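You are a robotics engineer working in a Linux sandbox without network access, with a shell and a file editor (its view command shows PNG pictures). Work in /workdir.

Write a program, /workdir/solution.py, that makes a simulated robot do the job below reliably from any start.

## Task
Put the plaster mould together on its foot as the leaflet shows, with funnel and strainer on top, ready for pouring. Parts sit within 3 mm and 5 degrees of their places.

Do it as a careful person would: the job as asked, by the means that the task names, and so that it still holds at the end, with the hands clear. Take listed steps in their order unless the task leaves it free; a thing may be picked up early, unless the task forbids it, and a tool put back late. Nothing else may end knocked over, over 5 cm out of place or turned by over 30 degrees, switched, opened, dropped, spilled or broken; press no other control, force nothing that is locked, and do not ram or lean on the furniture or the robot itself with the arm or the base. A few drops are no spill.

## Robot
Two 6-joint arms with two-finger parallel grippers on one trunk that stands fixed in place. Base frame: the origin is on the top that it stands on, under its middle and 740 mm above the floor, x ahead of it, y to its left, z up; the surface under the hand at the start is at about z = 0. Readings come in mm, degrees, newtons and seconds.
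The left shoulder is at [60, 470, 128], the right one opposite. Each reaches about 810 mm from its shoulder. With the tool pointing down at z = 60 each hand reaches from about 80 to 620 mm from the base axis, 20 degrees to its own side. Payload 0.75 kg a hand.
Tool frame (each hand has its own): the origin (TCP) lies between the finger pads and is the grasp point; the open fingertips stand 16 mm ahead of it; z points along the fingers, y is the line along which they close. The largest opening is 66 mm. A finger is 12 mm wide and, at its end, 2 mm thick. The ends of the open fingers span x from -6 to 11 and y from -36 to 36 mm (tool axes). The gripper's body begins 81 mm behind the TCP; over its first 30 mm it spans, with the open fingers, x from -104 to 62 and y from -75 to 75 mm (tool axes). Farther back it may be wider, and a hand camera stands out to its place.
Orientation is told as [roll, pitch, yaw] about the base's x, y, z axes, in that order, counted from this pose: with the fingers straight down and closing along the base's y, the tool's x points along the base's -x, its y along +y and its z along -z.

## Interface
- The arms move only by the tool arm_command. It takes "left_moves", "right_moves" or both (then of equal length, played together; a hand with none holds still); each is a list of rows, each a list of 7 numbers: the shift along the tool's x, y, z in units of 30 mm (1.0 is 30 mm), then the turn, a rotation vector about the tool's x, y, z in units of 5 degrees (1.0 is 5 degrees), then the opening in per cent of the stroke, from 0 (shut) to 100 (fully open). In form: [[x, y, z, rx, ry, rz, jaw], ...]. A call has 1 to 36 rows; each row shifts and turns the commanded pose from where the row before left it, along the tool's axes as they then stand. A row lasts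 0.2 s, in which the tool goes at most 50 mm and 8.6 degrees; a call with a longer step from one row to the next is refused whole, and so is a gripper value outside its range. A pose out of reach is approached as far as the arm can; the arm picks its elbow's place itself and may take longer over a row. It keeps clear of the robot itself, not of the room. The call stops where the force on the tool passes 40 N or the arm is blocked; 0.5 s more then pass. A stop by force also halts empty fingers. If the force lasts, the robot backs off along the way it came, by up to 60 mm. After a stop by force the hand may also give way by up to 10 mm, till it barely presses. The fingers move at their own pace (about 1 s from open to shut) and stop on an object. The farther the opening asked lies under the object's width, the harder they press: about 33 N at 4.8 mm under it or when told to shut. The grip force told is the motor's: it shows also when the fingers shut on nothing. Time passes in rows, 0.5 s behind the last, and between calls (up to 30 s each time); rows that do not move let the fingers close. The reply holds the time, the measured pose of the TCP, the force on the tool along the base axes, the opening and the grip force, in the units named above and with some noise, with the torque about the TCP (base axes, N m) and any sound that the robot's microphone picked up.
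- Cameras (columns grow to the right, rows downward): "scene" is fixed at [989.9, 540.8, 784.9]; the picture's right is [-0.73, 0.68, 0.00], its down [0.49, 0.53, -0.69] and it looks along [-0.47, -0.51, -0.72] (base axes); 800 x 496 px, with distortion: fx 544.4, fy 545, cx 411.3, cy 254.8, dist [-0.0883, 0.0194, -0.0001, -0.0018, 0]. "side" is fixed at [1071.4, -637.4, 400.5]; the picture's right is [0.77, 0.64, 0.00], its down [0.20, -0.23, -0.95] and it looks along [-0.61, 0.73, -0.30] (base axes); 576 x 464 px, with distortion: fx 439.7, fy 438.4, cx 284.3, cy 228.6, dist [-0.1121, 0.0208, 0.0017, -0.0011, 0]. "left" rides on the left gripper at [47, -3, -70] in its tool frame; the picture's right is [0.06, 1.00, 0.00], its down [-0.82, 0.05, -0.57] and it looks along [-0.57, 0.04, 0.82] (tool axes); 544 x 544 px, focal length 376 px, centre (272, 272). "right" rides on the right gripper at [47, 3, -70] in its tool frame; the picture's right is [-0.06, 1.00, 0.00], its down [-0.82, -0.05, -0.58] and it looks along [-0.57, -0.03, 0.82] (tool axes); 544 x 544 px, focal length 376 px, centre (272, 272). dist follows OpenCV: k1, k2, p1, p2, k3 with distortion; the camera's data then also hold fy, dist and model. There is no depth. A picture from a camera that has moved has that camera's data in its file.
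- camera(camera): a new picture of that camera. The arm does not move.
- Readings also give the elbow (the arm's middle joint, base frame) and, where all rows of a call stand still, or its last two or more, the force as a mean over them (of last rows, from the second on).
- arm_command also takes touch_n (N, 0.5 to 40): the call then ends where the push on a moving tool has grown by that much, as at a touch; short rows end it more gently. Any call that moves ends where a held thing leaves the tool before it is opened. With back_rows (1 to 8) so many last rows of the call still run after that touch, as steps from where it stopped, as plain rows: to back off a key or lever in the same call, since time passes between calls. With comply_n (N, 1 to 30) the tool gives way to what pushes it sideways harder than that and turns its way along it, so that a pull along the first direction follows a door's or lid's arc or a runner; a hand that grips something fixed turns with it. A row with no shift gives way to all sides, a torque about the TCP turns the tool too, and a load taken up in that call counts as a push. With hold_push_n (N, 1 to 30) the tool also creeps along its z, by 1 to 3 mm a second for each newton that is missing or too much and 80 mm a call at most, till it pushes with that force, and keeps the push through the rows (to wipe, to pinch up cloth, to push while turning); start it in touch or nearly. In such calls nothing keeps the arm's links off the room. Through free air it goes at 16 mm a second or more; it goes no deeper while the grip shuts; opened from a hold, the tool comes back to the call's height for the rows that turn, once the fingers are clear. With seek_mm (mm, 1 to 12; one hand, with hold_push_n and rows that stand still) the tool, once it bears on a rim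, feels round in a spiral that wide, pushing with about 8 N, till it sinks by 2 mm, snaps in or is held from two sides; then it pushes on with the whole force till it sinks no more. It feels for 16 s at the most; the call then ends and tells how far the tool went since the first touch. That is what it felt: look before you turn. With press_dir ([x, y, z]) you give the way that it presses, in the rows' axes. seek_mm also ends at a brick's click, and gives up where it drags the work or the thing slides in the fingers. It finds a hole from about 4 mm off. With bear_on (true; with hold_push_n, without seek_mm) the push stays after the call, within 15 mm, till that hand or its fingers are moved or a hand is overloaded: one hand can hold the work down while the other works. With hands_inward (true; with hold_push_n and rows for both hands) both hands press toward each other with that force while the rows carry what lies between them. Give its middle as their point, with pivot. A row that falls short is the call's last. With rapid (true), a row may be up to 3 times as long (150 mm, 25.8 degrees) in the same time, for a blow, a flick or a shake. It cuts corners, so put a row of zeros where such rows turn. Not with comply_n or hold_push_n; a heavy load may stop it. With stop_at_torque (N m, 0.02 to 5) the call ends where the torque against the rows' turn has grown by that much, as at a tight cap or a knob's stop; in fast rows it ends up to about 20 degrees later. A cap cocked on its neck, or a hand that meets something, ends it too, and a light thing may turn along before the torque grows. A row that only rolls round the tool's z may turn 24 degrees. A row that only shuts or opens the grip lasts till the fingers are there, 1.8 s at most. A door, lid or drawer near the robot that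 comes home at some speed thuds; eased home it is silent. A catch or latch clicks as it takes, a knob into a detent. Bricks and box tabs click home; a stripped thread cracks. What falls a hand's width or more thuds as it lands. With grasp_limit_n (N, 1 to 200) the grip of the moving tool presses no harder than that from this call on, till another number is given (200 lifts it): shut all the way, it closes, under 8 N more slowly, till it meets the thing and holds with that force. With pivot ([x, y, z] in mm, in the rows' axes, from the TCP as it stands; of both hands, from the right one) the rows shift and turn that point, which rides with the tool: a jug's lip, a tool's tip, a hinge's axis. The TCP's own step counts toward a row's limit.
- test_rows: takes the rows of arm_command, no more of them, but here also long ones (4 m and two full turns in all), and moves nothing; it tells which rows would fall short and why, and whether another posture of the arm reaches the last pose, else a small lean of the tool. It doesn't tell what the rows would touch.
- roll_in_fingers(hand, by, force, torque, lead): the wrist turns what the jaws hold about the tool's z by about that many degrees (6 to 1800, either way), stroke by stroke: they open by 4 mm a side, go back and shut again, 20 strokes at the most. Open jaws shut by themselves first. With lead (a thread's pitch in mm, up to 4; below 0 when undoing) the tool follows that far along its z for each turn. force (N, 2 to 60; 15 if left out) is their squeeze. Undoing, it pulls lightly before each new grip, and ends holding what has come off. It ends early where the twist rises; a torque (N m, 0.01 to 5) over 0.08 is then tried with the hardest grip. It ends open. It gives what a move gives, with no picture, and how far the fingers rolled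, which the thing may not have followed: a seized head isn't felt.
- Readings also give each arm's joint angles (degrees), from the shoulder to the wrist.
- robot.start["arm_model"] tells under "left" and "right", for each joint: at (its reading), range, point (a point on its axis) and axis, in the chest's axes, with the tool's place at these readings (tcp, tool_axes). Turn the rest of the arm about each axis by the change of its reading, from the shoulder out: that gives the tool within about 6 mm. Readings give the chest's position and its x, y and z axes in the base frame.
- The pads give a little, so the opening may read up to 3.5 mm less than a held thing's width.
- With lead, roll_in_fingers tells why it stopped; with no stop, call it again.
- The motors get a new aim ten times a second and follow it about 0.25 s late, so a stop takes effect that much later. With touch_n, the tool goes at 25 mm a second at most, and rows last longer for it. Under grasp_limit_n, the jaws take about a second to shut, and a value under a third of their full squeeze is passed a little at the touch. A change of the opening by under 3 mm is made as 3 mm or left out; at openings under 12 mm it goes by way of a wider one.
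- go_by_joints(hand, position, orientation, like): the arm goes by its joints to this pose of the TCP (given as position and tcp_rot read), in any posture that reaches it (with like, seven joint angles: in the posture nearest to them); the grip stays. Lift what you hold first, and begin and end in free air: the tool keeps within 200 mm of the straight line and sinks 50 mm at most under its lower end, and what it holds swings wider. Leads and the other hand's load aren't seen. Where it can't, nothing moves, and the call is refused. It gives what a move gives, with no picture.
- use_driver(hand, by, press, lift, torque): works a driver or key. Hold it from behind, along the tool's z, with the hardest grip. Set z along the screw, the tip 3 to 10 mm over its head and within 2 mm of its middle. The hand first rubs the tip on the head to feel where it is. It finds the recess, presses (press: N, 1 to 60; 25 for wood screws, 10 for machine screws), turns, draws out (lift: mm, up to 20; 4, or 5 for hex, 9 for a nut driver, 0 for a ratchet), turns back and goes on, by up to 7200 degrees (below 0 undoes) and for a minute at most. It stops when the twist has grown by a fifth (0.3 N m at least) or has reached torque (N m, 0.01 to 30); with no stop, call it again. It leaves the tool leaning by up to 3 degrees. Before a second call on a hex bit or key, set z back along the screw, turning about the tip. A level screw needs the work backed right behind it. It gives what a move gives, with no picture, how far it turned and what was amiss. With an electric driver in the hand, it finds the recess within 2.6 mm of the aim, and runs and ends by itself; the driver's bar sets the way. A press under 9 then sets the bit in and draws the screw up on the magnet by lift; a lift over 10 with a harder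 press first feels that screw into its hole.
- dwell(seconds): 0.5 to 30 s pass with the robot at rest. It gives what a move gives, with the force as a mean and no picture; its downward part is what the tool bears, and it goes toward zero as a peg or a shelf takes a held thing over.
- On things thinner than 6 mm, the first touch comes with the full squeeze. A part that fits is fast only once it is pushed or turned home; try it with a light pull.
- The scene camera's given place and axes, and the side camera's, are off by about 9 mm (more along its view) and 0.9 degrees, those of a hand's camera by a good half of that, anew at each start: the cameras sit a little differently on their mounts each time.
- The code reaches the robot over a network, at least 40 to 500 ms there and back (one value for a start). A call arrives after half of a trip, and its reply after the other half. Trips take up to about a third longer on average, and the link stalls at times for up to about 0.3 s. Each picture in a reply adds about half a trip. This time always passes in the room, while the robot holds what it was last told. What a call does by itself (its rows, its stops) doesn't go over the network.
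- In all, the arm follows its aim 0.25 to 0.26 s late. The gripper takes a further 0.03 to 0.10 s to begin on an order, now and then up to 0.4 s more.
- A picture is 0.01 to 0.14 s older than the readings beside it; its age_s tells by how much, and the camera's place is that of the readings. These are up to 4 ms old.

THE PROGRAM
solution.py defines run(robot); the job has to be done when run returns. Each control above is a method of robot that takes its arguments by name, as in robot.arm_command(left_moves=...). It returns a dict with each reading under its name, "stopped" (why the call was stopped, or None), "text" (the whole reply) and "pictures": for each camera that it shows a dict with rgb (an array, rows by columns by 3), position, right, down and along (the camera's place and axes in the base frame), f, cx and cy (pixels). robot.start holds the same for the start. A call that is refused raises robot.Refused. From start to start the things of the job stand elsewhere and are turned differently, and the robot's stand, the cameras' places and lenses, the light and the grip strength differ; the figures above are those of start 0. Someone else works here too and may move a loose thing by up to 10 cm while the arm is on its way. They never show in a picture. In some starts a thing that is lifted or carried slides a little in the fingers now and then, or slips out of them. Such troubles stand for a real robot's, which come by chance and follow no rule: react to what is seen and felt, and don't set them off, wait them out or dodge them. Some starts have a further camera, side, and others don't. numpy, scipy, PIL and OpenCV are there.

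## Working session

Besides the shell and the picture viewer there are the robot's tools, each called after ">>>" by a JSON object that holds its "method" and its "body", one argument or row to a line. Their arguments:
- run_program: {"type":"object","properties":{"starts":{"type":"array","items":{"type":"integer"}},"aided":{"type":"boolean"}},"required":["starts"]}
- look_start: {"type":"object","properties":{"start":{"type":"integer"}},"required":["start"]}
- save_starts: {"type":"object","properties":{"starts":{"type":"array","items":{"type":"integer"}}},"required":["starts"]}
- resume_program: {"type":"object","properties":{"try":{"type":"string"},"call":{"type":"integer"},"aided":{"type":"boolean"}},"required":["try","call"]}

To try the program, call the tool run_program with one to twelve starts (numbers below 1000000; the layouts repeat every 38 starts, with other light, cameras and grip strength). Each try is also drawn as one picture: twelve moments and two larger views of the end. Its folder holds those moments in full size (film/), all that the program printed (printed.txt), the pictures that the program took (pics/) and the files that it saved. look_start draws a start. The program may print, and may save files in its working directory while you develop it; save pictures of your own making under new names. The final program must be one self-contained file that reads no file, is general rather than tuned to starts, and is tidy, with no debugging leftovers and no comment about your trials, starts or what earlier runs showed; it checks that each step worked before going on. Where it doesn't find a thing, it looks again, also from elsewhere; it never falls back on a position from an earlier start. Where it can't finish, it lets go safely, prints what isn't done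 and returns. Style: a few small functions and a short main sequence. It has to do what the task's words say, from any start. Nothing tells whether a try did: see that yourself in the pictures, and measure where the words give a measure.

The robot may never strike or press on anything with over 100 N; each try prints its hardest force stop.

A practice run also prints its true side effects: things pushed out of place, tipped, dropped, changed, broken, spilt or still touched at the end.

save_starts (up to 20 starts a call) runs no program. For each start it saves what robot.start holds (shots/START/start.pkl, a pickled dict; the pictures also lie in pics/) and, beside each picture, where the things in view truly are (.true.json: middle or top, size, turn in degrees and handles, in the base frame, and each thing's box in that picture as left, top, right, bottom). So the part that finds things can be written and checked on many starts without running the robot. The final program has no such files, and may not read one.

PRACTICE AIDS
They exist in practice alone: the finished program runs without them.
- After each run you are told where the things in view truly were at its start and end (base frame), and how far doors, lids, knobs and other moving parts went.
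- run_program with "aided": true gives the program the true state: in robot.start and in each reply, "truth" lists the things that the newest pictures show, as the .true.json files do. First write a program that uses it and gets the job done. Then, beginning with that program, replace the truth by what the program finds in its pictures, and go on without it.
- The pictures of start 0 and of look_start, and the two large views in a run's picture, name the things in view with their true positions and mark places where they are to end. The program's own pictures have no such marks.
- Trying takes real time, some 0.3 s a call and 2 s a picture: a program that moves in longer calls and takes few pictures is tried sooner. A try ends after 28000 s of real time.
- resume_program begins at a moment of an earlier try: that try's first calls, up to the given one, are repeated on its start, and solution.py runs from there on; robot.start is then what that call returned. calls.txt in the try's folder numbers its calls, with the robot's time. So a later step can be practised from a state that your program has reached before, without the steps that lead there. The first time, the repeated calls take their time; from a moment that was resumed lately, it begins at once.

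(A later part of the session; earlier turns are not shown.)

```bash
cd /workdir; cat src/10_math.py src/20_shapes.py src/30_vision.py
```

```text
"""Puts the plaster vase mould together on its foot, in the order of its leaflet.

Parts are found by fitting their edges to pictures. One hand carries a part while the
other hand's camera watches and steers it into place. Units: mm, degrees, newtons.
"""
import copy
from collections import namedtuple
from operator import attrgetter

import cv2
import numpy as np
from scipy.linalg import block_diag
from scipy.spatial.transform import Rotation

# ---------------------------------------------------------------- poses

UP = np.array([0.0, 0.0, 1.0])
inv = np.linalg.inv
norm = np.linalg.norm


def shift(x=0.0, y=0.0, z=0.0):
    pose = np.eye(4)
    pose[:3, 3] = x, y, z
    return pose


def turn(axis, degrees):
    i, j = {"x": (1, 2), "y": (2, 0), "z": (0, 1)}[axis]
    pose = np.eye(4)
    pose[i, i] = pose[j, j] = np.cos(np.radians(degrees))
    pose[j, i] = np.sin(np.radians(degrees))
    pose[i, j] = -pose[j, i]
    return pose


def make_pose(axes, position):
    pose = shift(*position)
    pose[:3, :3] = axes
    return pose


def rotation(vector):
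    return cv2.Rodrigues(np.radians(np.asarray(vector, float)))[0]


def rotation_vector(axes):
    return Rotation.from_matrix(axes[:3, :3]).as_rotvec(degrees=True)


def apply(pose, points):
    return np.asarray(points, float) @ pose[:3, :3].T + pose[:3, 3]


def nudged(pose, step, pivot):
    """The pose shifted by step[:3] and turned about the pivot by the rotation vector step[3:]."""
    axes = rotation(step[3:])
    return make_pose(axes @ pose[:3, :3], axes @ (pose[:3, 3] - pivot) + pivot + step[:3])


def step_between(start, end, pivot):
    """The step with which nudged() turns start into end."""
    motion = end @ inv(start)
    return np.r_[apply(motion, pivot) - pivot, rotation_vector(motion)]


def doubt(*deviations):
    """The covariance of independent errors of these sizes."""
    return np.diag(np.square(deviations, dtype=float))


def unit(vector):
    return vector / (norm(vector, axis=-1, keepdims=True) + 1e-12)


def bearing(vector):
    return np.degrees(np.arctan2(vector[1], vector[0]))


def wrap(degrees, period=360):
    return (degrees + period / 2) % period - period / 2


def tilt_of(pose):
    return np.degrees(np.arccos(np.clip(pose[2, 2], -1, 1)))


# ---------------------------------------------------------------- shapes of the parts

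def line(start, end, spacing=2.5):
    """Points along an edge, each followed by the edge's direction."""
    start, end = np.array(start, float), np.array(end, float)
    count = max(1, round(norm(end - start) / spacing))
    points = start + (end - start) * (np.arange(count)[:, None] + 0.5) / count
    return np.hstack([points, np.tile(unit(end - start), (count, 1))])


def ring(radius, z, half_angle):
    count = round(np.radians(2 * half_angle) * radius / 2.5)
    angle = np.radians(half_angle) * ((2 * np.arange(count) + 1) / count - 1)
    cos, sin = np.cos(angle), np.sin(angle)
    return np.column_stack([radius * cos, radius * sin, z + 0 * cos, -sin, cos, 0 * cos])


def box_edges(low, high):
    corners = [np.where([k & 1, k & 2, k & 4], high, low) for k in range(8)]
    return [line(corners[k], corners[k | bit]) for k in range(8) for bit in (1, 2, 4) if not k & bit]


def thinned(points, spacing):
    return points[np.unique(np.round(points / spacing), axis=0, return_index=True)[1]]


class Shape:
    """A turned part: its (radius, height) profile, the corners of it that show as rings, and
    the stretches of it that show as an outline. Lugs and handles are boxes. spin is the turn after
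    which it looks the same (0: any), and rests are the tilts at which it can lie."""

    def __init__(self, name, colour, profile, rings, sides, boxes=(), lines=(), half_angle=180, spin=0, rests=(0,)):
        self.name, self.colour, self.half_angle, self.spin = name, colour, half_angle, spin
        self.profile, self.sides, self.boxes = np.array(profile, float), sides, np.array(boxes, float)
        self.fixed_edges = np.vstack([ring(*profile[i], half_angle) for i in rings] + list(lines)
                                     + [edge for box in boxes for edge in box_edges(*box)])
        rims = [ring(r, z, half_angle)[:, :3] for r, z in profile if r > 1]
        self.hull = np.vstack(rims + [self.fixed_edges[:, :3]])
        outline = np.vstack([line((*a, 0), (*b, 0))[:, :2] for a, b in zip(profile, profile[1:] + profile[:1])])
        self.skin = np.vstack([ring(r, z, half_angle)[:, :3] for r, z in outline if r > 1]
                              + [np.mgrid[[slice(a, b, 2) for a, b in zip(*box)]].reshape(3, -1).T for box in boxes])
        self.sparse, self.dense = thinned(self.hull, 19), thinned(self.hull, 7)
        self.middle = (self.hull.min(0) + self.hull.max(0)) / 2
        self.radius = norm(self.hull - self.middle, axis=1).max()
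        self.rests = [self.grounded(turn("y", angle)) for angle in rests]
        section = np.zeros((400, 300), np.uint8)
        cv2.fillPoly(section, [np.round((self.profile + [0, 2]) * 64).astype(np.int32)], 1, shift=4)
        self.depth = cv2.distanceTransform(section, cv2.DIST_L2, 3) / 4

    def grounded(self, pose):
        """The pose shifted so that the part touches the table, with its middle over the origin."""
        return shift(*-np.r_[apply(pose, self.middle)[:2], apply(pose, self.hull)[:, 2].min()]) @ pose

    def contains(self, points):
        x, y, z = np.moveaxis(points, -1, 0)
        radius = np.hypot(x, y)
        rows, columns = np.clip(z * 4 + 8.5, 0, 399).astype(int), np.minimum(radius * 4 + 0.5, 299).astype(int)
        inside = self.depth[rows, columns] > 0.45
        if self.half_angle < 180:
            key = np.maximum(0, 3.1 - 0.8 * abs(radius - KEY_RADIUS))
            inside &= 0.866 * x - 0.5 * abs(y) > 0.45 - np.sign(y) * key
        for low, high in self.boxes:
            inside |= ((points > low + 0.3) & (points < high - 0.3)).all(-1)
        return inside

    def edges(self, eye):
        """The fixed edges, and the outline of the round faces as seen from the eye."""
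        found = [self.fixed_edges]
        for i in self.sides:
            (r0, z0), (r1, z1) = self.profile[i], self.profile[i + 1]
            cos = (r0 - (r1 - r0) / (z1 - z0) * (z0 - eye[2])) / max(np.hypot(eye[0], eye[1]), 1e-6)
            for sign in (-1, 1) if abs(cos) < 1 else ():
                angle = wrap(bearing(eye) + sign * np.degrees(np.arccos(cos)))
                if abs(angle) < self.half_angle:
                    found.append(line(*apply(turn("z", angle), [(r0, 0, z0), (r1, 0, z1)])))
        return np.vstack(found)


KEY_RADIUS = 40.8
WALL_PROFILE = [(50.85, 0), (50.85, 66.2), (46.87, 66.2), (46.87, 88.1), (44.85, 90.1), (23.2, 90.1), (20.9, 88),
                (20.9, 83.1), (16.4, 83.1), (16.3, 76), (17.5, 70), (20.3, 62), (24.3, 55), (28.3, 48),
                (31, 42), (32.1, 36), (31.7, 30), (30.3, 22), (27.9, 15), (23.3, 7), (17.7, 0)]


def wall_face_edges(side, key_width):
    """The edges of one joint face of a wall: its groove (side -1) or its tongue (side 1)."""
    def at(radius, z, height=0.0):
        return apply(turn("z", 60 * side), (radius, height - 0.15 * side, z))

    inner, outer = KEY_RADIUS - key_width, KEY_RADIUS + key_width
    outline = WALL_PROFILE[:4], [(inner, 90)] + WALL_PROFILE[5:] + [(inner, 0), (inner, 90)]
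    edges = [line(at(*a), at(*b)) for chain in outline for a, b in zip(chain, chain[1:])]
    edges += [line(at(KEY_RADIUS, 0, 3.1), at(KEY_RADIUS, 90, 3.1)), line(at(outer, 0), at(outer, 66))]
    return edges + [line(at(r, z), at(KEY_RADIUS, z, 3.1)) for r in (inner, outer) for z in (0, 90)]


FOOT = Shape("foot", "pale", [(0, 0), (64.4, 0), (65.9, 1.7), (65.9, 27.9), (64.2, 30.2), (53.85, 30), (51.8, 28),
                              (51.8, 20.1), (0, 20.1)], rings=[2, 3, 4, 5, 6, 7], sides=[2])
WALL = Shape("wall", "pale", WALL_PROFILE, rings=[0, 1, 2, 3, 4, 5, 8, 20], sides=[0, 2], half_angle=59.8,
             lines=wall_face_edges(-1, 4.2) + wall_face_edges(1, 3.8), spin=360, rests=(0, 90, -90))
HOOP = Shape("hoop", "red", [(48.1, 0.1), (50.33, 0.1), (50.33, 18.1), (48.1, 18)], rings=[0, 1, 2, 3], sides=[1],
             boxes=[((50.2, -6.2, 2), (72.6, 6.2, 16.5)), ((-72.6, -6.2, 2), (-50.2, 6.2, 16.5))], spin=180)
COLLAR = Shape("collar", "pale", [(14.3, 0), (19.3, 0), (20, 6.7), (28.9, 6.7), (28.9, 29.7), (28.35, 31), (15.5, 30.9),
                                  (14.3, 29.5)], rings=[0, 1, 3, 4, 5, 6], sides=[3], rests=(0, 90, 180))
FUNNEL = Shape("funnel", "blue", [(9.55, 0), (11.8, 0), (13.2, 4), (13.2, 19.8), (20.6, 19.8), (40.55, 49.3),
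                                  (40.6, 64), (37.5, 64.1), (37.5, 51), (18.5, 23), (9.55, 22)],
               rings=[0, 1, 3, 4, 5, 6, 7], sides=[1, 2, 4, 5], rests=(180, 59, 0))
STRAINER = Shape("strainer", "pale", [(0, 0), (34.75, 0), (34.75, 11), (43.08, 11), (43.08, 14), (32.38, 14),
                                      (31.9, 1.15), (0, 1.15)], rings=[1, 3, 4, 5, 6], sides=[1], spin=360,
                 boxes=[((42.9, -5.9, 13.2), (92, 5.9, 21))], rests=(0, 175))


class Gripper:
    """The room that a gripper takes at some opening, in its tool frame."""
    middle, radius = np.array([0.0, 0.0, -70.0]), 150.0

    def __init__(self, width, margin):
        self.width, self.margin = width, margin

    def contains(self, points):
        x, y, z = np.moveaxis(points, -1, 0)
        back, out, margin = 16 - z, abs(y) - self.width / 2, self.margin
        finger = ((back > -margin) & (back < 100) & (out > -margin) & (out < np.minimum(2 + 0.45 * back, 34) + margin)
                  & (x > -1.4 - 0.36 * back - margin) & (x < np.minimum(8.7 + 0.21 * back, 22) + margin))
        knuckle = (z < -30) & (z > -85) & (out > -margin) & (out < 34 + margin) & (x > 0) & (x < 24 + margin)
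        body = (z < -78) & (abs(y) < np.where(z > -112, 70, 35)) & (abs(x + 5) < 35)
        return finger | knuckle | body


class Thing:
    """A shape at a pose. Its doubt, a covariance, tells by what step that pose may be off; its score
    what share of its edge points in view were found; its step where it is built in."""

    def __init__(self, shape, pose, doubt=None):
        self.shape, self.pose, self.doubt = shape, pose, doubt
        self.score, self.seen, self.step = 0.0, 0, None

    @property
    def pivot(self):
        return apply(self.pose, self.shape.middle)


# ---------------------------------------------------------------- fitting shapes to pictures

EDGE_VARIANCE = 2.0


class View:
    """A picture without distortion, and the pose of its camera (x right, y down, z along)."""

    def __init__(self, picture):
        self.rgb = np.ascontiguousarray(picture["rgb"])
        self.focus = np.array([picture["f"], picture.get("fy", picture["f"])], float)
        self.centre = np.array([picture["cx"], picture["cy"]]) - 0.5
        if "dist" in picture:
            lens = np.array([[self.focus[0], 0, self.centre[0]], [0, self.focus[1], self.centre[1]], [0, 0, 1]])
            self.rgb = cv2.undistort(self.rgb, lens, np.array(picture["dist"], float))
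        left, _, right = np.linalg.svd(np.column_stack([picture[axis] for axis in ("right", "down", "along")]))
        self.pose = make_pose(left @ right, picture["position"])
        self.size = np.array(self.rgb.shape[1::-1])
        self.smooth = cv2.GaussianBlur(self.rgb.astype(np.float32), (0, 0), 0.75)
        self.grain = max(0.5, float(np.median(abs(np.diff(self.smooth, axis=1)))))
        self.blockers, self.cache = [], {}
        self.expected = self.slope = self.doubt = self.doubt_left = None
        self.grid = self.free = self.in_area = self.masks = self.purple = self.wood = self.table = self.board = None

    @property
    def pivot(self):
        return self.pose[:3, 3]

    def project(self, points):
        local = (points - self.pose[:3, 3]) @ self.pose[:3, :3]
        return local[..., :2] / np.maximum(local[..., 2:], 1.0) * self.focus + self.centre

    def rays(self, pixels):
        return np.insert((pixels - self.centre) / self.focus, 2, 1.0, axis=-1) @ self.pose[:3, :3].T

    def ground(self, pixels, height):
        rays = self.rays(np.asarray(pixels, float))
        return self.pose[:3, 3] + rays * (height - self.pose[2, 3]) / np.minimum(rays[..., 2:], -1e-3)

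    def shows(self, pixels, border=3):
        return ((pixels > border) & (pixels < self.size - 1 - border)).all(-1)

    def trace(self, pose, edges):
        """Where edges at this pose lie in the picture, and the picture's directions across them."""
        pixels = self.project(apply(pose, edges[:, :3]))
        along = self.project(apply(pose, edges[:, :3] + 0.1 * edges[:, 3:])) - pixels
        return pixels, unit(along)[:, ::-1] * [-1, 1]

    def sample(self, pixels, across, offsets, sideways=0.0):
        spots = (pixels + across[:, ::-1] * [-sideways, sideways])[:, None] + across[:, None] * offsets[:, None]
        spots = spots.astype(np.float32)
        return cv2.remap(self.smooth, spots[..., 0], spots[..., 1], cv2.INTER_CUBIC, borderMode=cv2.BORDER_REPLICATE)

    def steps_across(self, pixels, across, span):
        """The offsets at which the colour steps, within span of each pixel, and how clearly (0 to 1)."""
        offsets = np.arange(-span - 1, span + 1.1, 0.5)
        colours = sum(self.sample(pixels, across, offsets, sideways) for sideways in (-1.3, 0, 1.3)) / 3
        slope = norm(colours[:, 2:] - colours[:, :-2], axis=2) / 1.73
        where, strength = peaks(slope, offsets[1:-1])
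        return where, np.clip((strength - 1.5 * self.grain) / (5 + 2 * self.grain), 0, 3) ** 0.5


def peaks(curves, offsets):
    """The refined place and the height of each local maximum; the height is 0 elsewhere."""
    before, here, after = curves[:, :-2], curves[:, 1:-1], curves[:, 2:]
    fine = 0.5 * (before - after) / np.minimum(before - 2 * here + after, -1e-6)
    return (offsets[1:-1] + np.clip(fine, -0.5, 0.5) * (offsets[1] - offsets[0]),
            np.where((here > before) & (here >= after), here, 0))


def hidden(points, eye, blockers):
    """Which of the points the blockers hide from the eye."""
    result = np.zeros(len(points), bool)
    for blocker in blockers:
        shape, local = blocker.shape, inv(blocker.pose)
        starts, end = apply(local, points), apply(local, eye)
        ways = unit(end - starts)
        nearest = ((shape.middle - starts) * ways).sum(1)
        half = np.sqrt(np.maximum(shape.radius ** 2 - ((shape.middle - starts) ** 2).sum(1) + nearest ** 2, 0))
        first, last = np.maximum(nearest - half, 0.8), np.minimum(nearest + half, norm(end - starts, axis=1) - 8)
        test = np.flatnonzero((last > first) & ~result)
        if len(test):
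            along = np.linspace(first[test], last[test], 110, axis=1, dtype=np.float32)[..., None]
            spots = starts[test, None].astype(np.float32) + ways[test, None].astype(np.float32) * along
            result[test] = shape.contains(spots).any(1)
    return result


def grippers_in(view):
    return [Thing(blocker.shape, view.pose @ blocker.pose) for blocker in view.blockers]


def visible_edges(view, thing, others=(), every=1):
    eye = view.pose[:3, 3]
    edges = thing.shape.edges(apply(inv(thing.pose), eye))[::every]
    points = apply(thing.pose, edges[:, :3])
    not_end_on = abs(((edges[:, 3:] @ thing.pose[:3, :3].T) * unit(eye - points)).sum(1)) < 0.93
    keep = not_end_on & view.shows(view.project(points))
    blockers = [thing] + [other for other in others if other is not thing] + grippers_in(view)
    return edges[keep][~hidden(points[keep], eye, blockers)]


def edge_equations(view, thing, edges, span):
    """The colour steps near each edge point, and how the point moves in the picture with a
    small shift of the thing or a turn of it about the origin."""
    pixels, across = view.trace(thing.pose, edges)
    points = apply(thing.pose, edges[:, :3])
    local = (points - view.pose[:3, 3]) @ view.pose[:3, :3]
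    pull = across * view.focus / local[:, 2:]
    pull = np.column_stack([pull, -(pull * local[:, :2]).sum(1) / local[:, 2]]) @ view.pose[:3, :3].T
    where, clear = view.steps_across(pixels, across, span)
    return points, pull, where, clear * view.shows(pixels)[:, None]


def adjust(views, things, spans, free, priors=None, edges=None, others=()):
    """Moves the free ones of the views and things till the edges lie on the pictures, looking spans
    pixels far, round by round. Each thing's score becomes the share of its edges that were found.
    Gives the doubt that is left."""
    priors = priors or [item.pose for item in free]
    edges = edges or [[visible_edges(view, thing, [*things, *others]) for thing in things] for view in views]
    pairs = [(v, t, e) for v, row in zip(views, edges) for t, e in zip(things, row) if len(e) > 5]
    stiffness = EDGE_VARIANCE * inv(block_diag(*[item.doubt for item in free]))
    for thing in things:
        thing.score, thing.seen = 0.0, 0
    if not pairs:
        return EDGE_VARIANCE * inv(stiffness)
    for span in spans:
        blocks = []
        for view, thing, seen in pairs:
            points, pull, where, clear = edge_equations(view, thing, seen, span)
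            signs = [(item is thing) - (item is view) for item in free]
            slope = np.hstack([sign * np.hstack([pull, np.radians(np.cross(points - item.pivot, pull))])
                               for sign, item in zip(signs, free)])
            blocks.append((slope, where, clear, np.full(len(points), things.index(thing))))
        slope, where, clear, owner = (np.concatenate(column) for column in zip(*blocks))
        drift = np.concatenate([step_between(prior, item.pose, item.pivot) for prior, item in zip(priors, free)])
        step, rows = np.zeros(len(drift)), np.arange(len(slope))
        for width in np.array([0.6, 0.45, 0.33, 0.25]) * span:
            misses = where - (slope @ step)[:, None]
            best = (clear / (1 + (misses / (1.5 * width)) ** 2)).argmax(1)
            miss, found = misses[rows, best], np.minimum(clear[rows, best], 1)
            weighted = slope.T * (found / (1 + (miss / width) ** 2) ** 2 / max(1.0, width) ** 2)
            step = np.linalg.solve(weighted @ slope + stiffness, weighted @ where[rows, best] - stiffness @ drift)
        for k, item in enumerate(free):
            item.pose = nudged(item.pose, step[6 * k:6 * k + 6], item.pivot)
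    for k, thing in enumerate(things):
        thing.seen = (owner == k).sum()
        thing.score = float((found * np.exp(-miss ** 2))[owner == k].sum() / max(30, thing.seen))
    return EDGE_VARIANCE * inv(weighted @ slope + stiffness)


def edge_maps(view):
    """For each of eight directions, how clearly the colour steps that way at each pixel."""
    if "edges" not in view.cache:
        blurred = cv2.GaussianBlur(view.smooth, (0, 0), 0.8)
        dx, dy = cv2.Sobel(blurred, -1, 1, 0) / 8, cv2.Sobel(blurred, -1, 0, 1) / 8
        total = np.sqrt((dx ** 2 + dy ** 2).mean(2)) + 1e-6
        clear = np.clip((total - view.grain) / (4 + view.grain), 0, 1.5) ** 0.7
        maps = [np.sqrt(((dx * np.cos(a) + dy * np.sin(a)) ** 2).mean(2)) / total for a in np.arange(8) * np.pi / 8]
        view.cache["edges"] = [(clear * share ** 6).astype(np.float32) for share in maps]
    return view.cache["edges"]


def sum_of_shifts(maps, pixels, reach):
    """The mean of maps[k] at pixels[k] + shift, for all shifts up to reach."""
    total = np.zeros((2 * reach + 1, 2 * reach + 1), np.float32)
    for layer, (x, y) in zip(maps, np.round(pixels).astype(int) - reach):
        window = layer[max(y, 0):max(y + 2 * reach + 1, 0), max(x, 0):max(x + 2 * reach + 1, 0)]
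        total[max(-y, 0):max(-y, 0) + window.shape[0], max(-x, 0):max(-x, 0) + window.shape[1]] += window
    return total / max(len(pixels), 1)


def edge_shifts(view, maps, things, edges, reach):
    """How well the things' edges lie on the picture, for all shifts up to reach."""
    pixels, across = (np.vstack(x) for x in zip(*[view.trace(t.pose, e) for t, e in zip(things, edges)]))
    directions = np.round(np.arctan2(across[:, 1], across[:, 0]) * 8 / np.pi).astype(int) % 8
    return sum_of_shifts([maps[k] for k in directions], pixels, reach)


def sideways_step(view, point, pixels):
    """The shift that moves a point by so many pixels in the picture."""
    depth = (point - view.pose[:3, 3]) @ view.pose[:3, 2]
    return view.pose[:3, :2] @ (pixels / view.focus * depth)


def steps_within(limit, spacing):
    return np.arange(-int(limit / spacing), int(limit / spacing) + 1) * spacing


def turned_poses(thing, pose):
    """The pose, and others spun or tipped from it as far as the thing's doubt makes likely."""
    tip, _, spin = np.sqrt(thing.doubt.diagonal()[3:])
    spun = [pose @ turn("z", angle) for angle in steps_within(1.6 * spin * bool(thing.shape.spin), 4)]
    tips = [np.r_[0, 0, 0, apply(turn("z", way), (1.5 * tip, 0, 0))] for way in range(0, 360 * (tip > 6), 60)]
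    return spun + [nudged(pose, step, apply(pose, thing.shape.middle)) for step in tips]


def track(view, things, free, reach, others=(), tries=5):
    """Fits the view to the things, or the one thing to the view, whichever is free, from up to
    reach mm off. Gives the share of the edges that were found."""
    prior, sign = free.pose, -1 if free is view else 1
    edges = [visible_edges(view, thing, [*things, *others]) for thing in things]
    counts = np.array([len(seen) for seen in edges])
    if counts.sum() < 20:
        return 0.0
    centre = np.vstack([apply(t.pose, e[:, :3]) for t, e in zip(things, edges)]).mean(0)
    distance, guesses = norm(centre - view.pivot), []
    pixels = int(min(110, reach * view.focus[0] / distance) + 2)
    for depth in steps_within(min(reach, 24), distance / 25):
        for turned in [prior] if free is view else turned_poses(free, prior):
            free.pose = shift(*(depth * unit(centre - view.pivot))) @ turned
            scores = edge_shifts(view, edge_maps(view), things, [seen[::2] for seen in edges], pixels)
            _, best, _, place = cv2.minMaxLoc(cv2.GaussianBlur(scores, (0, 0), 1.5))
            guesses.append((best, shift(*sign * sideways_step(view, centre, np.subtract(place, pixels))) @ free.pose))
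    results, guesses = [], [pose for _, pose in sorted(guesses, key=lambda guess: -guess[0])[:tries]]
    for free.pose, spans in [(prior, (4, 3, 2))] + [(pose, (9, 6, 4, 3, 2)) for pose in (prior, *guesses)]:
        adjust([view], things, spans, [free], [prior], [edges])
        results.append((counts @ [thing.score for thing in things], free.pose))
    free.pose = max(results, key=lambda result: result[0])[1]
    view.doubt_left = adjust([view], things, (4, 3, 2, 2), [free], [prior], others=others)
    return counts @ [thing.score for thing in things] / counts.sum()


FINGER_EDGES = [((8.85, 2.19, 15), (13.93, 12.88, -10)), ((-0.37, -0.09, 15.8), (7.13, -0.09, 15.8)),
                ((-1.87, 0.1, 14), (-16.01, 4.04, -25))]


def fit_mount(view, mount, width):
    """The camera's true pose in the tool frame, from the outline of the dark fingers in its picture."""
    sides = [np.vstack([line(*np.add(ends, (0, width / 2, 0)) * (1, side, 1), 1.0) for ends in FINGER_EDGES])
             for side in (-1, 1)]
    cores = np.repeat([(4, -width / 2 - 2, 0), (4, width / 2 + 2, 0)], len(sides[0]), axis=0)
    edges, fingers, stiffness = np.vstack(sides), Thing(None, np.eye(4)), np.array([4, 4, 6, 0.4, 0.4, 0.4]) ** -2
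    view.pose, rows = mount, np.arange(len(edges))
    for span in (50, 35, 25, 15, 10, 6, 4, 3):
        pixels, across = view.trace(fingers.pose, edges)
        outward = np.sign(((pixels - view.project(cores)) * across).sum(1))[:, None]
        offsets = np.arange(-span - 3, span + 3.1, 0.5)
        grey = view.sample(pixels, across * outward, offsets).mean(2)
        where, rise = peaks((grey[:, 7:-5] - grey[:, 5:-7]) * (grey[:, :-12] < 90), offsets[6:-6])
        best = (rise * np.exp(-0.5 * (where / span) ** 2)).argmax(1)
        target, found = where[rows, best], (rise[rows, best] > 4) & view.shows(pixels)
        points, pull = edge_equations(view, fingers, edges, 1)[:2]
        slope = -outward * np.hstack([pull, np.radians(np.cross(points - view.pose[:3, 3], pull))])
        drift, step = step_between(mount, view.pose, view.pose[:3, 3]), np.zeros(6)
        for _ in range(5):
            weight = found / ((span / 5) ** 2 + (target - slope @ step) ** 2)
            step = np.linalg.solve((slope.T * weight) @ slope + np.diag(stiffness),
                                   (slope.T * weight) @ target - stiffness * drift)
        view.pose = nudged(view.pose, step, view.pose[:3, 3])
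    return view.pose
```

```bash
cd /workdir; cat src/35_find.py src/40_arm.py
```

```text
# ---------------------------------------------------------------- finding parts on the table

WORK_AREA = np.array([[200, -660], [720, 660]])
BOARD_TOP = 10
LEAFLET_HALF_WIDTH, LEAFLET_HEIGHT, LEAFLET_LEAN = 210, 265, 0.51
LEAFLET_GUESSES = np.array([shift(x, y) @ turn("z", yaw) for x in range(220, 321, 4) for y in range(-180, 181, 6)
                            for yaw in (-3, 0, 3)])
TIPS = [turn("y", angle) for angle in (0, -40, -20, 20, 40)] + [turn("x", angle) for angle in (-20, 20)]


def loose(shape, reach=12, leaning=False):
    """How far a resting part may lie off a guess. Flat parts may always lean on the edge of a board."""
    lean = 10 if leaning or shape in (HOOP, STRAINER) else 3
    return doubt(reach, reach, reach, lean, lean, 8)


def grown(mask, pixels):
    return cv2.dilate(mask.astype(np.uint8), cv2.getStructuringElement(cv2.MORPH_ELLIPSE, (2 * pixels + 1,) * 2)) > 0


def closed(mask, pixels):
    return ~grown(~grown(mask, pixels), pixels)


def on_card(y, z):
    """Points of the leaflet, which leans back from its lower edge, in its own frame."""
    return np.stack(np.broadcast_arrays(-LEAFLET_LEAN * np.asarray(z), y, z), -1).reshape(-1, 3)


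def leaflet_votes(view):
    """For each guess at the leaflet's pose, how well its outline parts pale card from wood."""
    signs, votes = np.pad(view.masks["pale"] * 1.0 - view.wood, 1), 0
    for side in (-1, 1):
        edge, half = on_card(np.linspace(-200, 200, 30), 0), LEAFLET_HALF_WIDTH - 6 * side
        outline = np.vstack([edge - (6 * side, 0, 0), on_card([[-half], [half]], np.linspace(15, 120, 12))])
        points = outline @ LEAFLET_GUESSES[:, :3, :3].transpose(0, 2, 1) + LEAFLET_GUESSES[:, None, :3, 3]
        columns, rows = np.clip(view.project(points) + 1.5, 0, view.size + 1).astype(int).T
        votes += side * signs[rows, columns].sum(0)
    return votes


def enlarged(view, coarse):
    return cv2.resize(coarse.astype(np.uint8), view.size, interpolation=cv2.INTER_NEAREST) > 0


def mark_colours(view):
    """Marks the pixels that are clear of the fingers, those of them that are paler, bluer or redder
    than the wood, and the wood."""
    view.grid = np.stack(np.meshgrid(*(np.arange(4, size, 8) for size in view.size)), -1)
    ground = view.ground(view.grid, 20)
    covered = grown(hidden(ground.reshape(-1, 3), view.pivot, grippers_in(view)).reshape(ground.shape[:2]), 1)
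    view.free = enlarged(view, ~covered)
    view.in_area = enlarged(view, ((ground[..., :2] > WORK_AREA[0]) & (ground[..., :2] < WORK_AREA[1])).all(-1))
    log = np.log(cv2.GaussianBlur(view.smooth, (0, 0), 1) + 5)
    sample = view.free & view.in_area & enlarged(view, ground[..., 0] > 300)
    blue, red = (tint - np.median(tint[sample]) for tint in (log[..., 2] - log[..., 0], log[..., 0] - log[..., 1]))
    masks = {"pale": (blue > 0.135) & (blue < 0.62), "blue": blue > 0.62, "red": red > 0.27}
    view.masks = {colour: mask & view.free for colour, mask in masks.items()}
    view.wood = view.free & ~grown(masks["pale"] | masks["blue"] | masks["red"], 2)
    view.purple = cv2.GaussianBlur(log @ (0.4, -1, 0.53), (0, 0), 2)


def mark_work_area(view, leaflet):
    """Narrows the marks to the work area beside the leaflet, and tells the table's wood from a board's."""
    eye, rays = apply(inv(leaflet), view.pivot), view.rays(view.grid) @ leaflet[:3, :3]
    normal = np.array([1, 0, LEAFLET_LEAN])
    hits = eye - rays * (eye @ normal / np.minimum(rays @ normal, -1e-3))[..., None]
    view.free &= view.in_area & enlarged(view, (abs(hits[..., 1]) > LEAFLET_HALF_WIDTH + 24) | (hits[..., 2] < -8))
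    view.masks = {colour: mask & view.free for colour, mask in view.masks.items()}
    wood = view.wood & view.free
    view.table = wood & (view.purple < np.percentile(view.purple[wood], 25) + 0.045)
    view.board = wood & ~view.table


def silhouette(view, thing):
    pixels = view.project(apply(thing.pose, thing.shape.skin))
    mask = np.zeros(view.rgb.shape[:2], bool)
    mask[tuple(np.round(pixels[view.shows(pixels, 0)]).astype(int).T[::-1])] = True
    return closed(mask, 3)


def in_plain_view(view, thing, share=0.9):
    pixels = view.project(apply(thing.pose, thing.shape.skin))
    return view.shows(pixels).all() and view.free[tuple(pixels.astype(int).T[::-1])].mean() > share


def resting_things(shape, floor=5, leaning=False):
    """The ways in which a shape may rest, or also lean. The score of each tells how likely it is."""
    for rank, rest in enumerate(shape.rests):
        for tip in TIPS if leaning else TIPS[:1]:
            pose, tipped = shape.grounded(tip @ rest), tip is not TIPS[0]
            for yaw in range(0, (shape.spin or 1) if abs(pose[2, 2]) > 0.99 else 360, 18):
                thing = Thing(shape, shift(z=floor) @ turn("z", yaw) @ pose, loose(shape, leaning=tipped))
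                thing.score = 1 - 0.1 * rank - 0.06 * tipped
                yield thing


def explain(view, maps, seed, blob, guesses, known):
    """Which of the guesses, once fitted, best explains a blob of colour round a pixel, and how well."""
    rough = []
    for thing in map(copy.copy, guesses):
        thing.pose = shift(*(view.ground(seed, thing.pivot[2]) - thing.pivot)) @ thing.pose
        edges = visible_edges(view, thing, known, every=2)
        if len(edges) > 30:
            reach = int(45 * view.focus[0] / norm(thing.pivot - view.pivot))
            _, best, _, place = cv2.minMaxLoc(edge_shifts(view, maps, [thing], [edges], reach))
            middle = view.ground(view.project(thing.pivot) + place - reach, thing.pivot[2])
            thing.pose = shift(*(middle - thing.pivot)) @ thing.pose
            rough.append((best * overlap(view, thing, blob), thing.score, thing))
    fitted = [(likely * track(view, [thing], thing, 6, known, tries=2) * overlap(view, thing, blob), thing)
              for _, likely, thing in sorted(rough, key=lambda guess: -guess[0])[:8 + len(rough) // 40]]
    return max([(0.0, None), *fitted], key=lambda result: result[0])


def overlap(view, thing, blob):
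    """How well a thing and a blob of its colour cover each other."""
    shown, mask = silhouette(view, thing) & view.free, view.masks[thing.shape.colour]
    covered = grown(shown, 2)[blob & mask].mean() if (blob & mask).any() else 1
    return np.sqrt(grown(mask, 2)[shown].mean() * covered) if shown.any() else 0.0


def find_parts(view, guesses, known, share=0.9):
    """The parts like the guesses that are in plain view beside the known things."""
    found = []
    for colour, mask in view.masks.items():
        wanted = [guess for guess in guesses if guess.shape.colour == colour]
        near = grown(mask, 4) | ~view.free
        maps = [cv2.GaussianBlur(layer * near - 0.5 * ~near, (0, 0), 1.5) for layer in edge_maps(view)]
        left = closed(mask, 50 if colour == "red" else 3)
        for thing in known:
            left &= ~grown(closed(silhouette(view, thing), 50), 6)
        for _ in range(8 if wanted else 0):
            _, depth, _, seed = cv2.minMaxLoc(cv2.distanceTransform(left.astype(np.uint8), cv2.DIST_L2, 3))
            if depth < 9:
                break
            blob = cv2.connectedComponents(left.astype(np.uint8))[1]
            blob = blob == blob[seed[::-1]]
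            seed = np.clip(np.mean(np.nonzero(blob), 1)[::-1], np.subtract(seed, 30), np.add(seed, 30))
            merit, best = explain(view, maps, seed, blob, wanted, [*known, *found]) if mask[blob].any() else (0, None)
            if merit > 0.45 and in_plain_view(view, best, share):
                found.append(best)
                blob = grown(closed(silhouette(view, best), 50), 8)
            left &= ~blob
    return found


def unexplained(view, things):
    """The place of the largest patch of colour that is none of the things, if there is one."""
    left = closed(np.any(list(view.masks.values()), 0), 3)
    for thing in things:
        left &= ~grown(closed(silhouette(view, thing), 50), 18)
    _, depth, _, seed = cv2.minMaxLoc(cv2.distanceTransform(np.pad(left, 1).astype(np.uint8), cv2.DIST_L2, 3))
    return [view.ground(seed, 20)] if depth > 10 else []


def find_leaning(view, shape, leaflet, known):
    """The parts of a shape that lean on something. Coloured ones also show against the leaflet."""
    if shape.colour != "pale":
        mark_colours(view)
        mark_work_area(view, shift(-80) @ leaflet)
    return find_parts(view, list(resting_things(shape, leaning=True)), known, 0.55)


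def find_perched(view, shape, place, known):
    """The part of a shape, if any, that lies on the known things at about some place. Only such
    edges count as those things do not explain."""
    blank = np.zeros_like(view.free)
    explained = blank.copy()
    for thing in known:
        pixels = view.project(apply(thing.pose, visible_edges(view, thing, known)[:, :3]))
        explained[tuple(np.round(pixels).astype(int).T[::-1])] = True
    maps = [cv2.GaussianBlur(layer * ~grown(explained, 3), (0, 0), 1.5) for layer in edge_maps(view)]
    seed = view.project(place + UP * shape.middle[2])
    merit, best = explain(view, maps, seed, blank, resting_things(shape, place[2] + 5, True), known)
    if merit < 0.55 or not in_plain_view(view, best, 0.7):
        return []
    return [best] if edge_shifts(view, maps, [best], [visible_edges(view, best, known)], 0).max() > 0.15 else []


def places_in(view, mask, spacing, outline):
    """The places of a grid on the table round which all points of the outline show in the mask."""
    places = np.mgrid[340:661:spacing, -560:561:spacing, 0:1].reshape(3, -1).T
    pixels = view.project(places[:, None] + outline)
    seen = view.shows(pixels).all(1)
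    columns, rows = np.moveaxis(pixels[seen].astype(int), -1, 0)
    return {tuple(place) for place in places[seen][mask[rows, columns].mean(1) > 0.995]}


def bare_spots(view):
    """The places where the picture shows a hand's breadth of bare table."""
    return places_in(view, view.table, 20, np.vstack([ring(radius, 0, 180)[:, :3] for radius in (12, 30, 47)]))


def board_spots(view, old):
    """The places that a board covers, by the picture and the old ones that it does not show bare."""
    top = [(0, 0, BOARD_TOP)]
    return old - places_in(view, view.table, 10, top) | places_in(view, ~closed(~view.board, 6), 10, top)


# ---------------------------------------------------------------- the arms

UPPER_ARM, FOREARM, HAND_LENGTH = 305.94, 300.0, 199.8
ELBOW_BEND = np.array([0, 11.31, -11.31, 0, 0, 0])
JOINT_RANGE = np.array([[-100, -75, 36, -165, 12, -168], [100, 66, 160, 165, 121, 168]])
FRICTION_LEAD = np.array([[-0.12, -1.3, -0.25, -0.2, -0.4, -0.05], [0.15, 0.35, 0.35, 0.05, -0.1, 0.1]])
MOST_TRIM, MOST_SAG = np.array([[0.5, 2.2, 3.0, 1.0, 1.8, 1.0], [5.0, 2.4, 2.0, 1.6, 1.6, 1.6]])
STICTION = np.array([0.7, 2, 2, 2, 2, 2])
ARM_DOUBT = doubt(0.8, 0.8, 0.8, 3, 3, 2, 8, 8, 4)
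MOUNT_DOUBT = doubt(1.2, 1.2, 1.2, 0.3, 0.3, 0.3)
CAMERA_MOUNTS = {"left": make_pose(rotation((-28.09, -26.45, 83.63)), (47.22, -2.81, -69.89)),
                 "right": make_pose(rotation((-26.89, -28.54, 90.22)), (47.47, 2.78, -69.43))}
FULL_OPENING = 66.0
AS_READ = np.zeros(9)


class Trouble(Exception):
    """A step did not work."""


def euler(order, angles):
    turns = Rotation.from_euler(order, angles.reshape(-1, len(order)), degrees=True)
    return turns.as_matrix().reshape(*angles.shape[:-1], 3, 3)


def spread(start, end, count):
    """So many poses along the straight way from start to end, slow at both ends."""
    step = step_between(start, end, start[:3, 3])
    return np.array([nudged(start, share * step, start[:3, 3]) for share in eased(count)])


def eased(count):
    return np.sin(np.linspace(0, np.pi / 2, count + 1)[1:]) ** 2


class Hand:
    """One arm with its gripper and camera. Poses are true ones: the readings, corrected by the
    arm's error (six joint offsets and a shift of its base), which is learnt from the pictures."""

    def __init__(self, robot, side):
        self.robot, self.side, self.reading = robot, side, robot.start
        self.shoulder = np.add(robot.start["arm_model"][side]["point"][1], robot.start["chest position"])
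        self.aim, self.error, self.doubt = self.read_pose, AS_READ, ARM_DOUBT
        self.sag, self.trim = np.zeros(6), np.zeros(6)
        self.opening, self.load, self.grip, self.grasp = FULL_OPENING, None, None, None
        self.last_view, self.other = View(robot.start["pictures"][side]), None
        self.mount = fit_mount(self.last_view, CAMERA_MOUNTS[side], self.width)

    @property
    def width(self):
        return self.reading[self.side + "_width"]

    @property
    def read_pose(self):
        axes = euler("xyz", np.array(self.reading[self.side + "_tcp_rot"])) * [-1, 1, -1]
        return make_pose(axes, self.reading[self.side + "_position"])

    @property
    def posture(self):
        return self.joints(self.read_pose, AS_READ)

    @property
    def pose(self):
        return self.links(self.posture)[1]

    def joints(self, poses, error=None):
        """The joint readings for tool poses; those of a stretched arm where they are out of reach."""
        error = self.error if error is None else error
        x, y, z = np.moveaxis(poses[..., :3, 3] - HAND_LENGTH * poses[..., :3, 2] - self.shoulder - error[6:], -1, 0)
        swivel, slant = np.arctan2(y, x), np.arctan2(np.hypot(x, y), z)
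        reach = np.sqrt(x * x + y * y + z * z).clip(10, UPPER_ARM + FOREARM - 5.5)
        upper = slant - np.arccos((UPPER_ARM ** 2 + reach ** 2 - FOREARM ** 2) / (2 * UPPER_ARM * reach))
        fore = slant + np.arccos((FOREARM ** 2 + reach ** 2 - UPPER_ARM ** 2) / (2 * FOREARM * reach))
        x, y, z = np.moveaxis(poses[..., :3, :3], (-2, -1), (0, 1))
        x, y = x * np.cos(swivel) + y * np.sin(swivel), y * np.cos(swivel) - x * np.sin(swivel)
        x, z = x * np.cos(fore) - z * np.sin(fore), z * np.cos(fore) + x * np.sin(fore)
        wrist = np.arctan2(y[2], x[2]), np.arccos(z[2].clip(-1, 1)), np.arctan2(z[1], -z[0])
        return np.degrees(np.stack([swivel, upper, fore - upper, *wrist], -1)) - ELBOW_BEND - error[:6]

    def links(self, joints, error=None):
        """The elbow's places and the tool's poses for joint readings."""
        error = self.error if error is None else error
        joints = joints + error[:6] + ELBOW_BEND
        upper = euler("ZY", joints[..., :2])
        fore, elbow = upper @ euler("Y", joints[..., 2:3]), self.shoulder + error[6:] + UPPER_ARM * upper[..., 2]
        poses = np.zeros((*joints.shape[:-1], 4, 4)) + np.eye(4)
        poses[..., :3, :3] = fore @ euler("ZYZ", joints[..., 3:])
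        poses[..., :3, 3] = elbow + FOREARM * fore[..., 2] + HAND_LENGTH * poses[..., :3, 2]
        return elbow, poses

    def send(self, aims):
        """Commands these poses, one a row, as far as they are in reach. The way to the first takes more
        rows if it is long."""
        lead = step_between(self.aim, aims[0], self.aim[:3, 3])
        aims = np.vstack([spread(self.aim, aims[0], int(max(norm(lead[:3]) / 28, norm(lead[3:]) / 5)) + 1), aims[1:]])
        steps = inv(np.array([self.aim, *aims[:-1]])) @ aims
        jaw = 100 * min(self.opening, FULL_OPENING) / FULL_OPENING
        rows = [[*(step[:3, 3] / 30).tolist(), *(rotation_vector(step) / 5).tolist(), float(jaw)] for step in steps]
        for first in range(0, len(rows), 36):
            self.reading = self.robot.arm_command(**{self.side + "_moves": rows[first:first + 36]})
            self.aim = self.read_pose if self.reading["stopped"] else aims[first:first + 36][-1]
            if self.load:
                self.load.pose = self.pose @ inv(self.grasp)
            if self.reading["stopped"]:
                raise Trouble(self.reading["stopped"].split(";")[0])
            if "out of reach" in self.reading["text"]:
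                return self.aim_here()

    def aim_here(self):
        """Takes the commanded pose to be the one that would bring the arm to where it is."""
        self.aim = self.links(self.posture + self.sag + self.trim + FRICTION_LEAD.mean(0), AS_READ)[1]

    def follow(self, path, free=True):
        """Goes through these postures, each command leading by what friction would hold back.
        What a move in free air falls short by is trimmed out of the next one."""
        side, aims = np.full(6, 0.5), []
        for before, joints in zip([self.posture, *path], path):
            side = np.clip(side + (joints - before) / 0.2, 0, 1)
            aims.append(joints + self.sag + self.trim + FRICTION_LEAD[0] * (1 - side) + FRICTION_LEAD[1] * side)
        self.send(self.links(np.array(aims), AS_READ)[1])
        if free and norm((self.links(path[-1])[1] - self.pose)[:3, 3]) > 35:
            self.aim_here()
            raise Trouble(f"the {self.side} arm falls short")
        self.trim = np.clip(self.trim + 0.4 * free * (path[-1] - self.posture).clip(-1, 1), -MOST_TRIM, MOST_TRIM)

    def swing(self, corners):
        """Goes by its joints through these postures. At the end, in free air, the trim tells how the arm sags."""
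        path = [self.posture]
        for corner in corners:
            poses = self.links(np.linspace(path[-1], corner, 11))[1]
            steps = np.array([step_between(a, b, a[:3, 3]) for a, b in zip(poses, poses[1:])])
            count = int(10 * max(norm(steps[:, :3], axis=1).max() / 20, norm(steps[:, 3:], axis=1).max() / 4.5)) + 3
            path += list(path[-1] + (corner - path[-1]) * eased(count)[:, None])
        self.follow(np.array(path[1:]))
        lag = path[-1] - self.posture
        self.sag = np.clip(self.sag + self.trim + lag - 0.75 * lag.clip(-STICTION, STICTION), -MOST_SAG, MOST_SAG)
        self.trim = np.zeros(6)

    def slide(self, goal, pace=10.0, free=True):
        """Goes straight to the goal, by about pace mm a row."""
        step = step_between(self.pose, goal, self.pose[:3, 3])
        count = int(max(norm(step[:3]) / pace, norm(step[3:]) / 3)) + 3
        self.follow(self.joints(spread(self.pose, goal, count)), free)

    def settle(self, goal, within=1.4):
        """Goes to a goal in free air, and again if it fell a little short."""
        for attempt in range(3):
            self.slide(goal)
            if not within < norm((goal - self.pose)[:3, 3] * [1, 1, 0.45]) < (7 if attempt else np.inf):
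                break

    def set_opening(self, opening):
        self.opening = opening
        self.send(np.array([self.aim] * 7))

    def view(self):
        """A new picture, with the place of its camera as far as the arm's error is known."""
        view = View(self.robot.camera(camera=self.side)["pictures"][self.side])
        posture = self.joints(view.pose @ inv(CAMERA_MOUNTS[self.side]), AS_READ)
        view.pose = view.expected = self.links(posture)[1] @ self.mount
        variants = [self.links(posture, self.error + step)[1] @ self.mount for step in np.eye(9) / 10]
        view.slope = 10 * np.array([step_between(view.pose, variant, view.pivot) for variant in variants]).T
        view.doubt = view.slope @ self.doubt @ view.slope.T + MOUNT_DOUBT
        view.blockers = [Thing(Gripper(self.width, 1.5), inv(self.mount)),
                         Thing(Gripper(self.other.width, 3), inv(view.pose) @ self.other.pose)]
        self.last_view = view
        return view

    def learn(self, view):
        """Corrects the arm's error by a view that was fitted to things of known pose."""
        gain = self.doubt @ view.slope.T @ inv(view.doubt)
        self.error = self.error + gain @ step_between(view.expected, view.pose, view.expected[:3, 3])
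        self.doubt = self.doubt - gain @ (view.doubt - view.doubt_left[:6, :6]) @ gain.T + 0.004 * ARM_DOUBT
```

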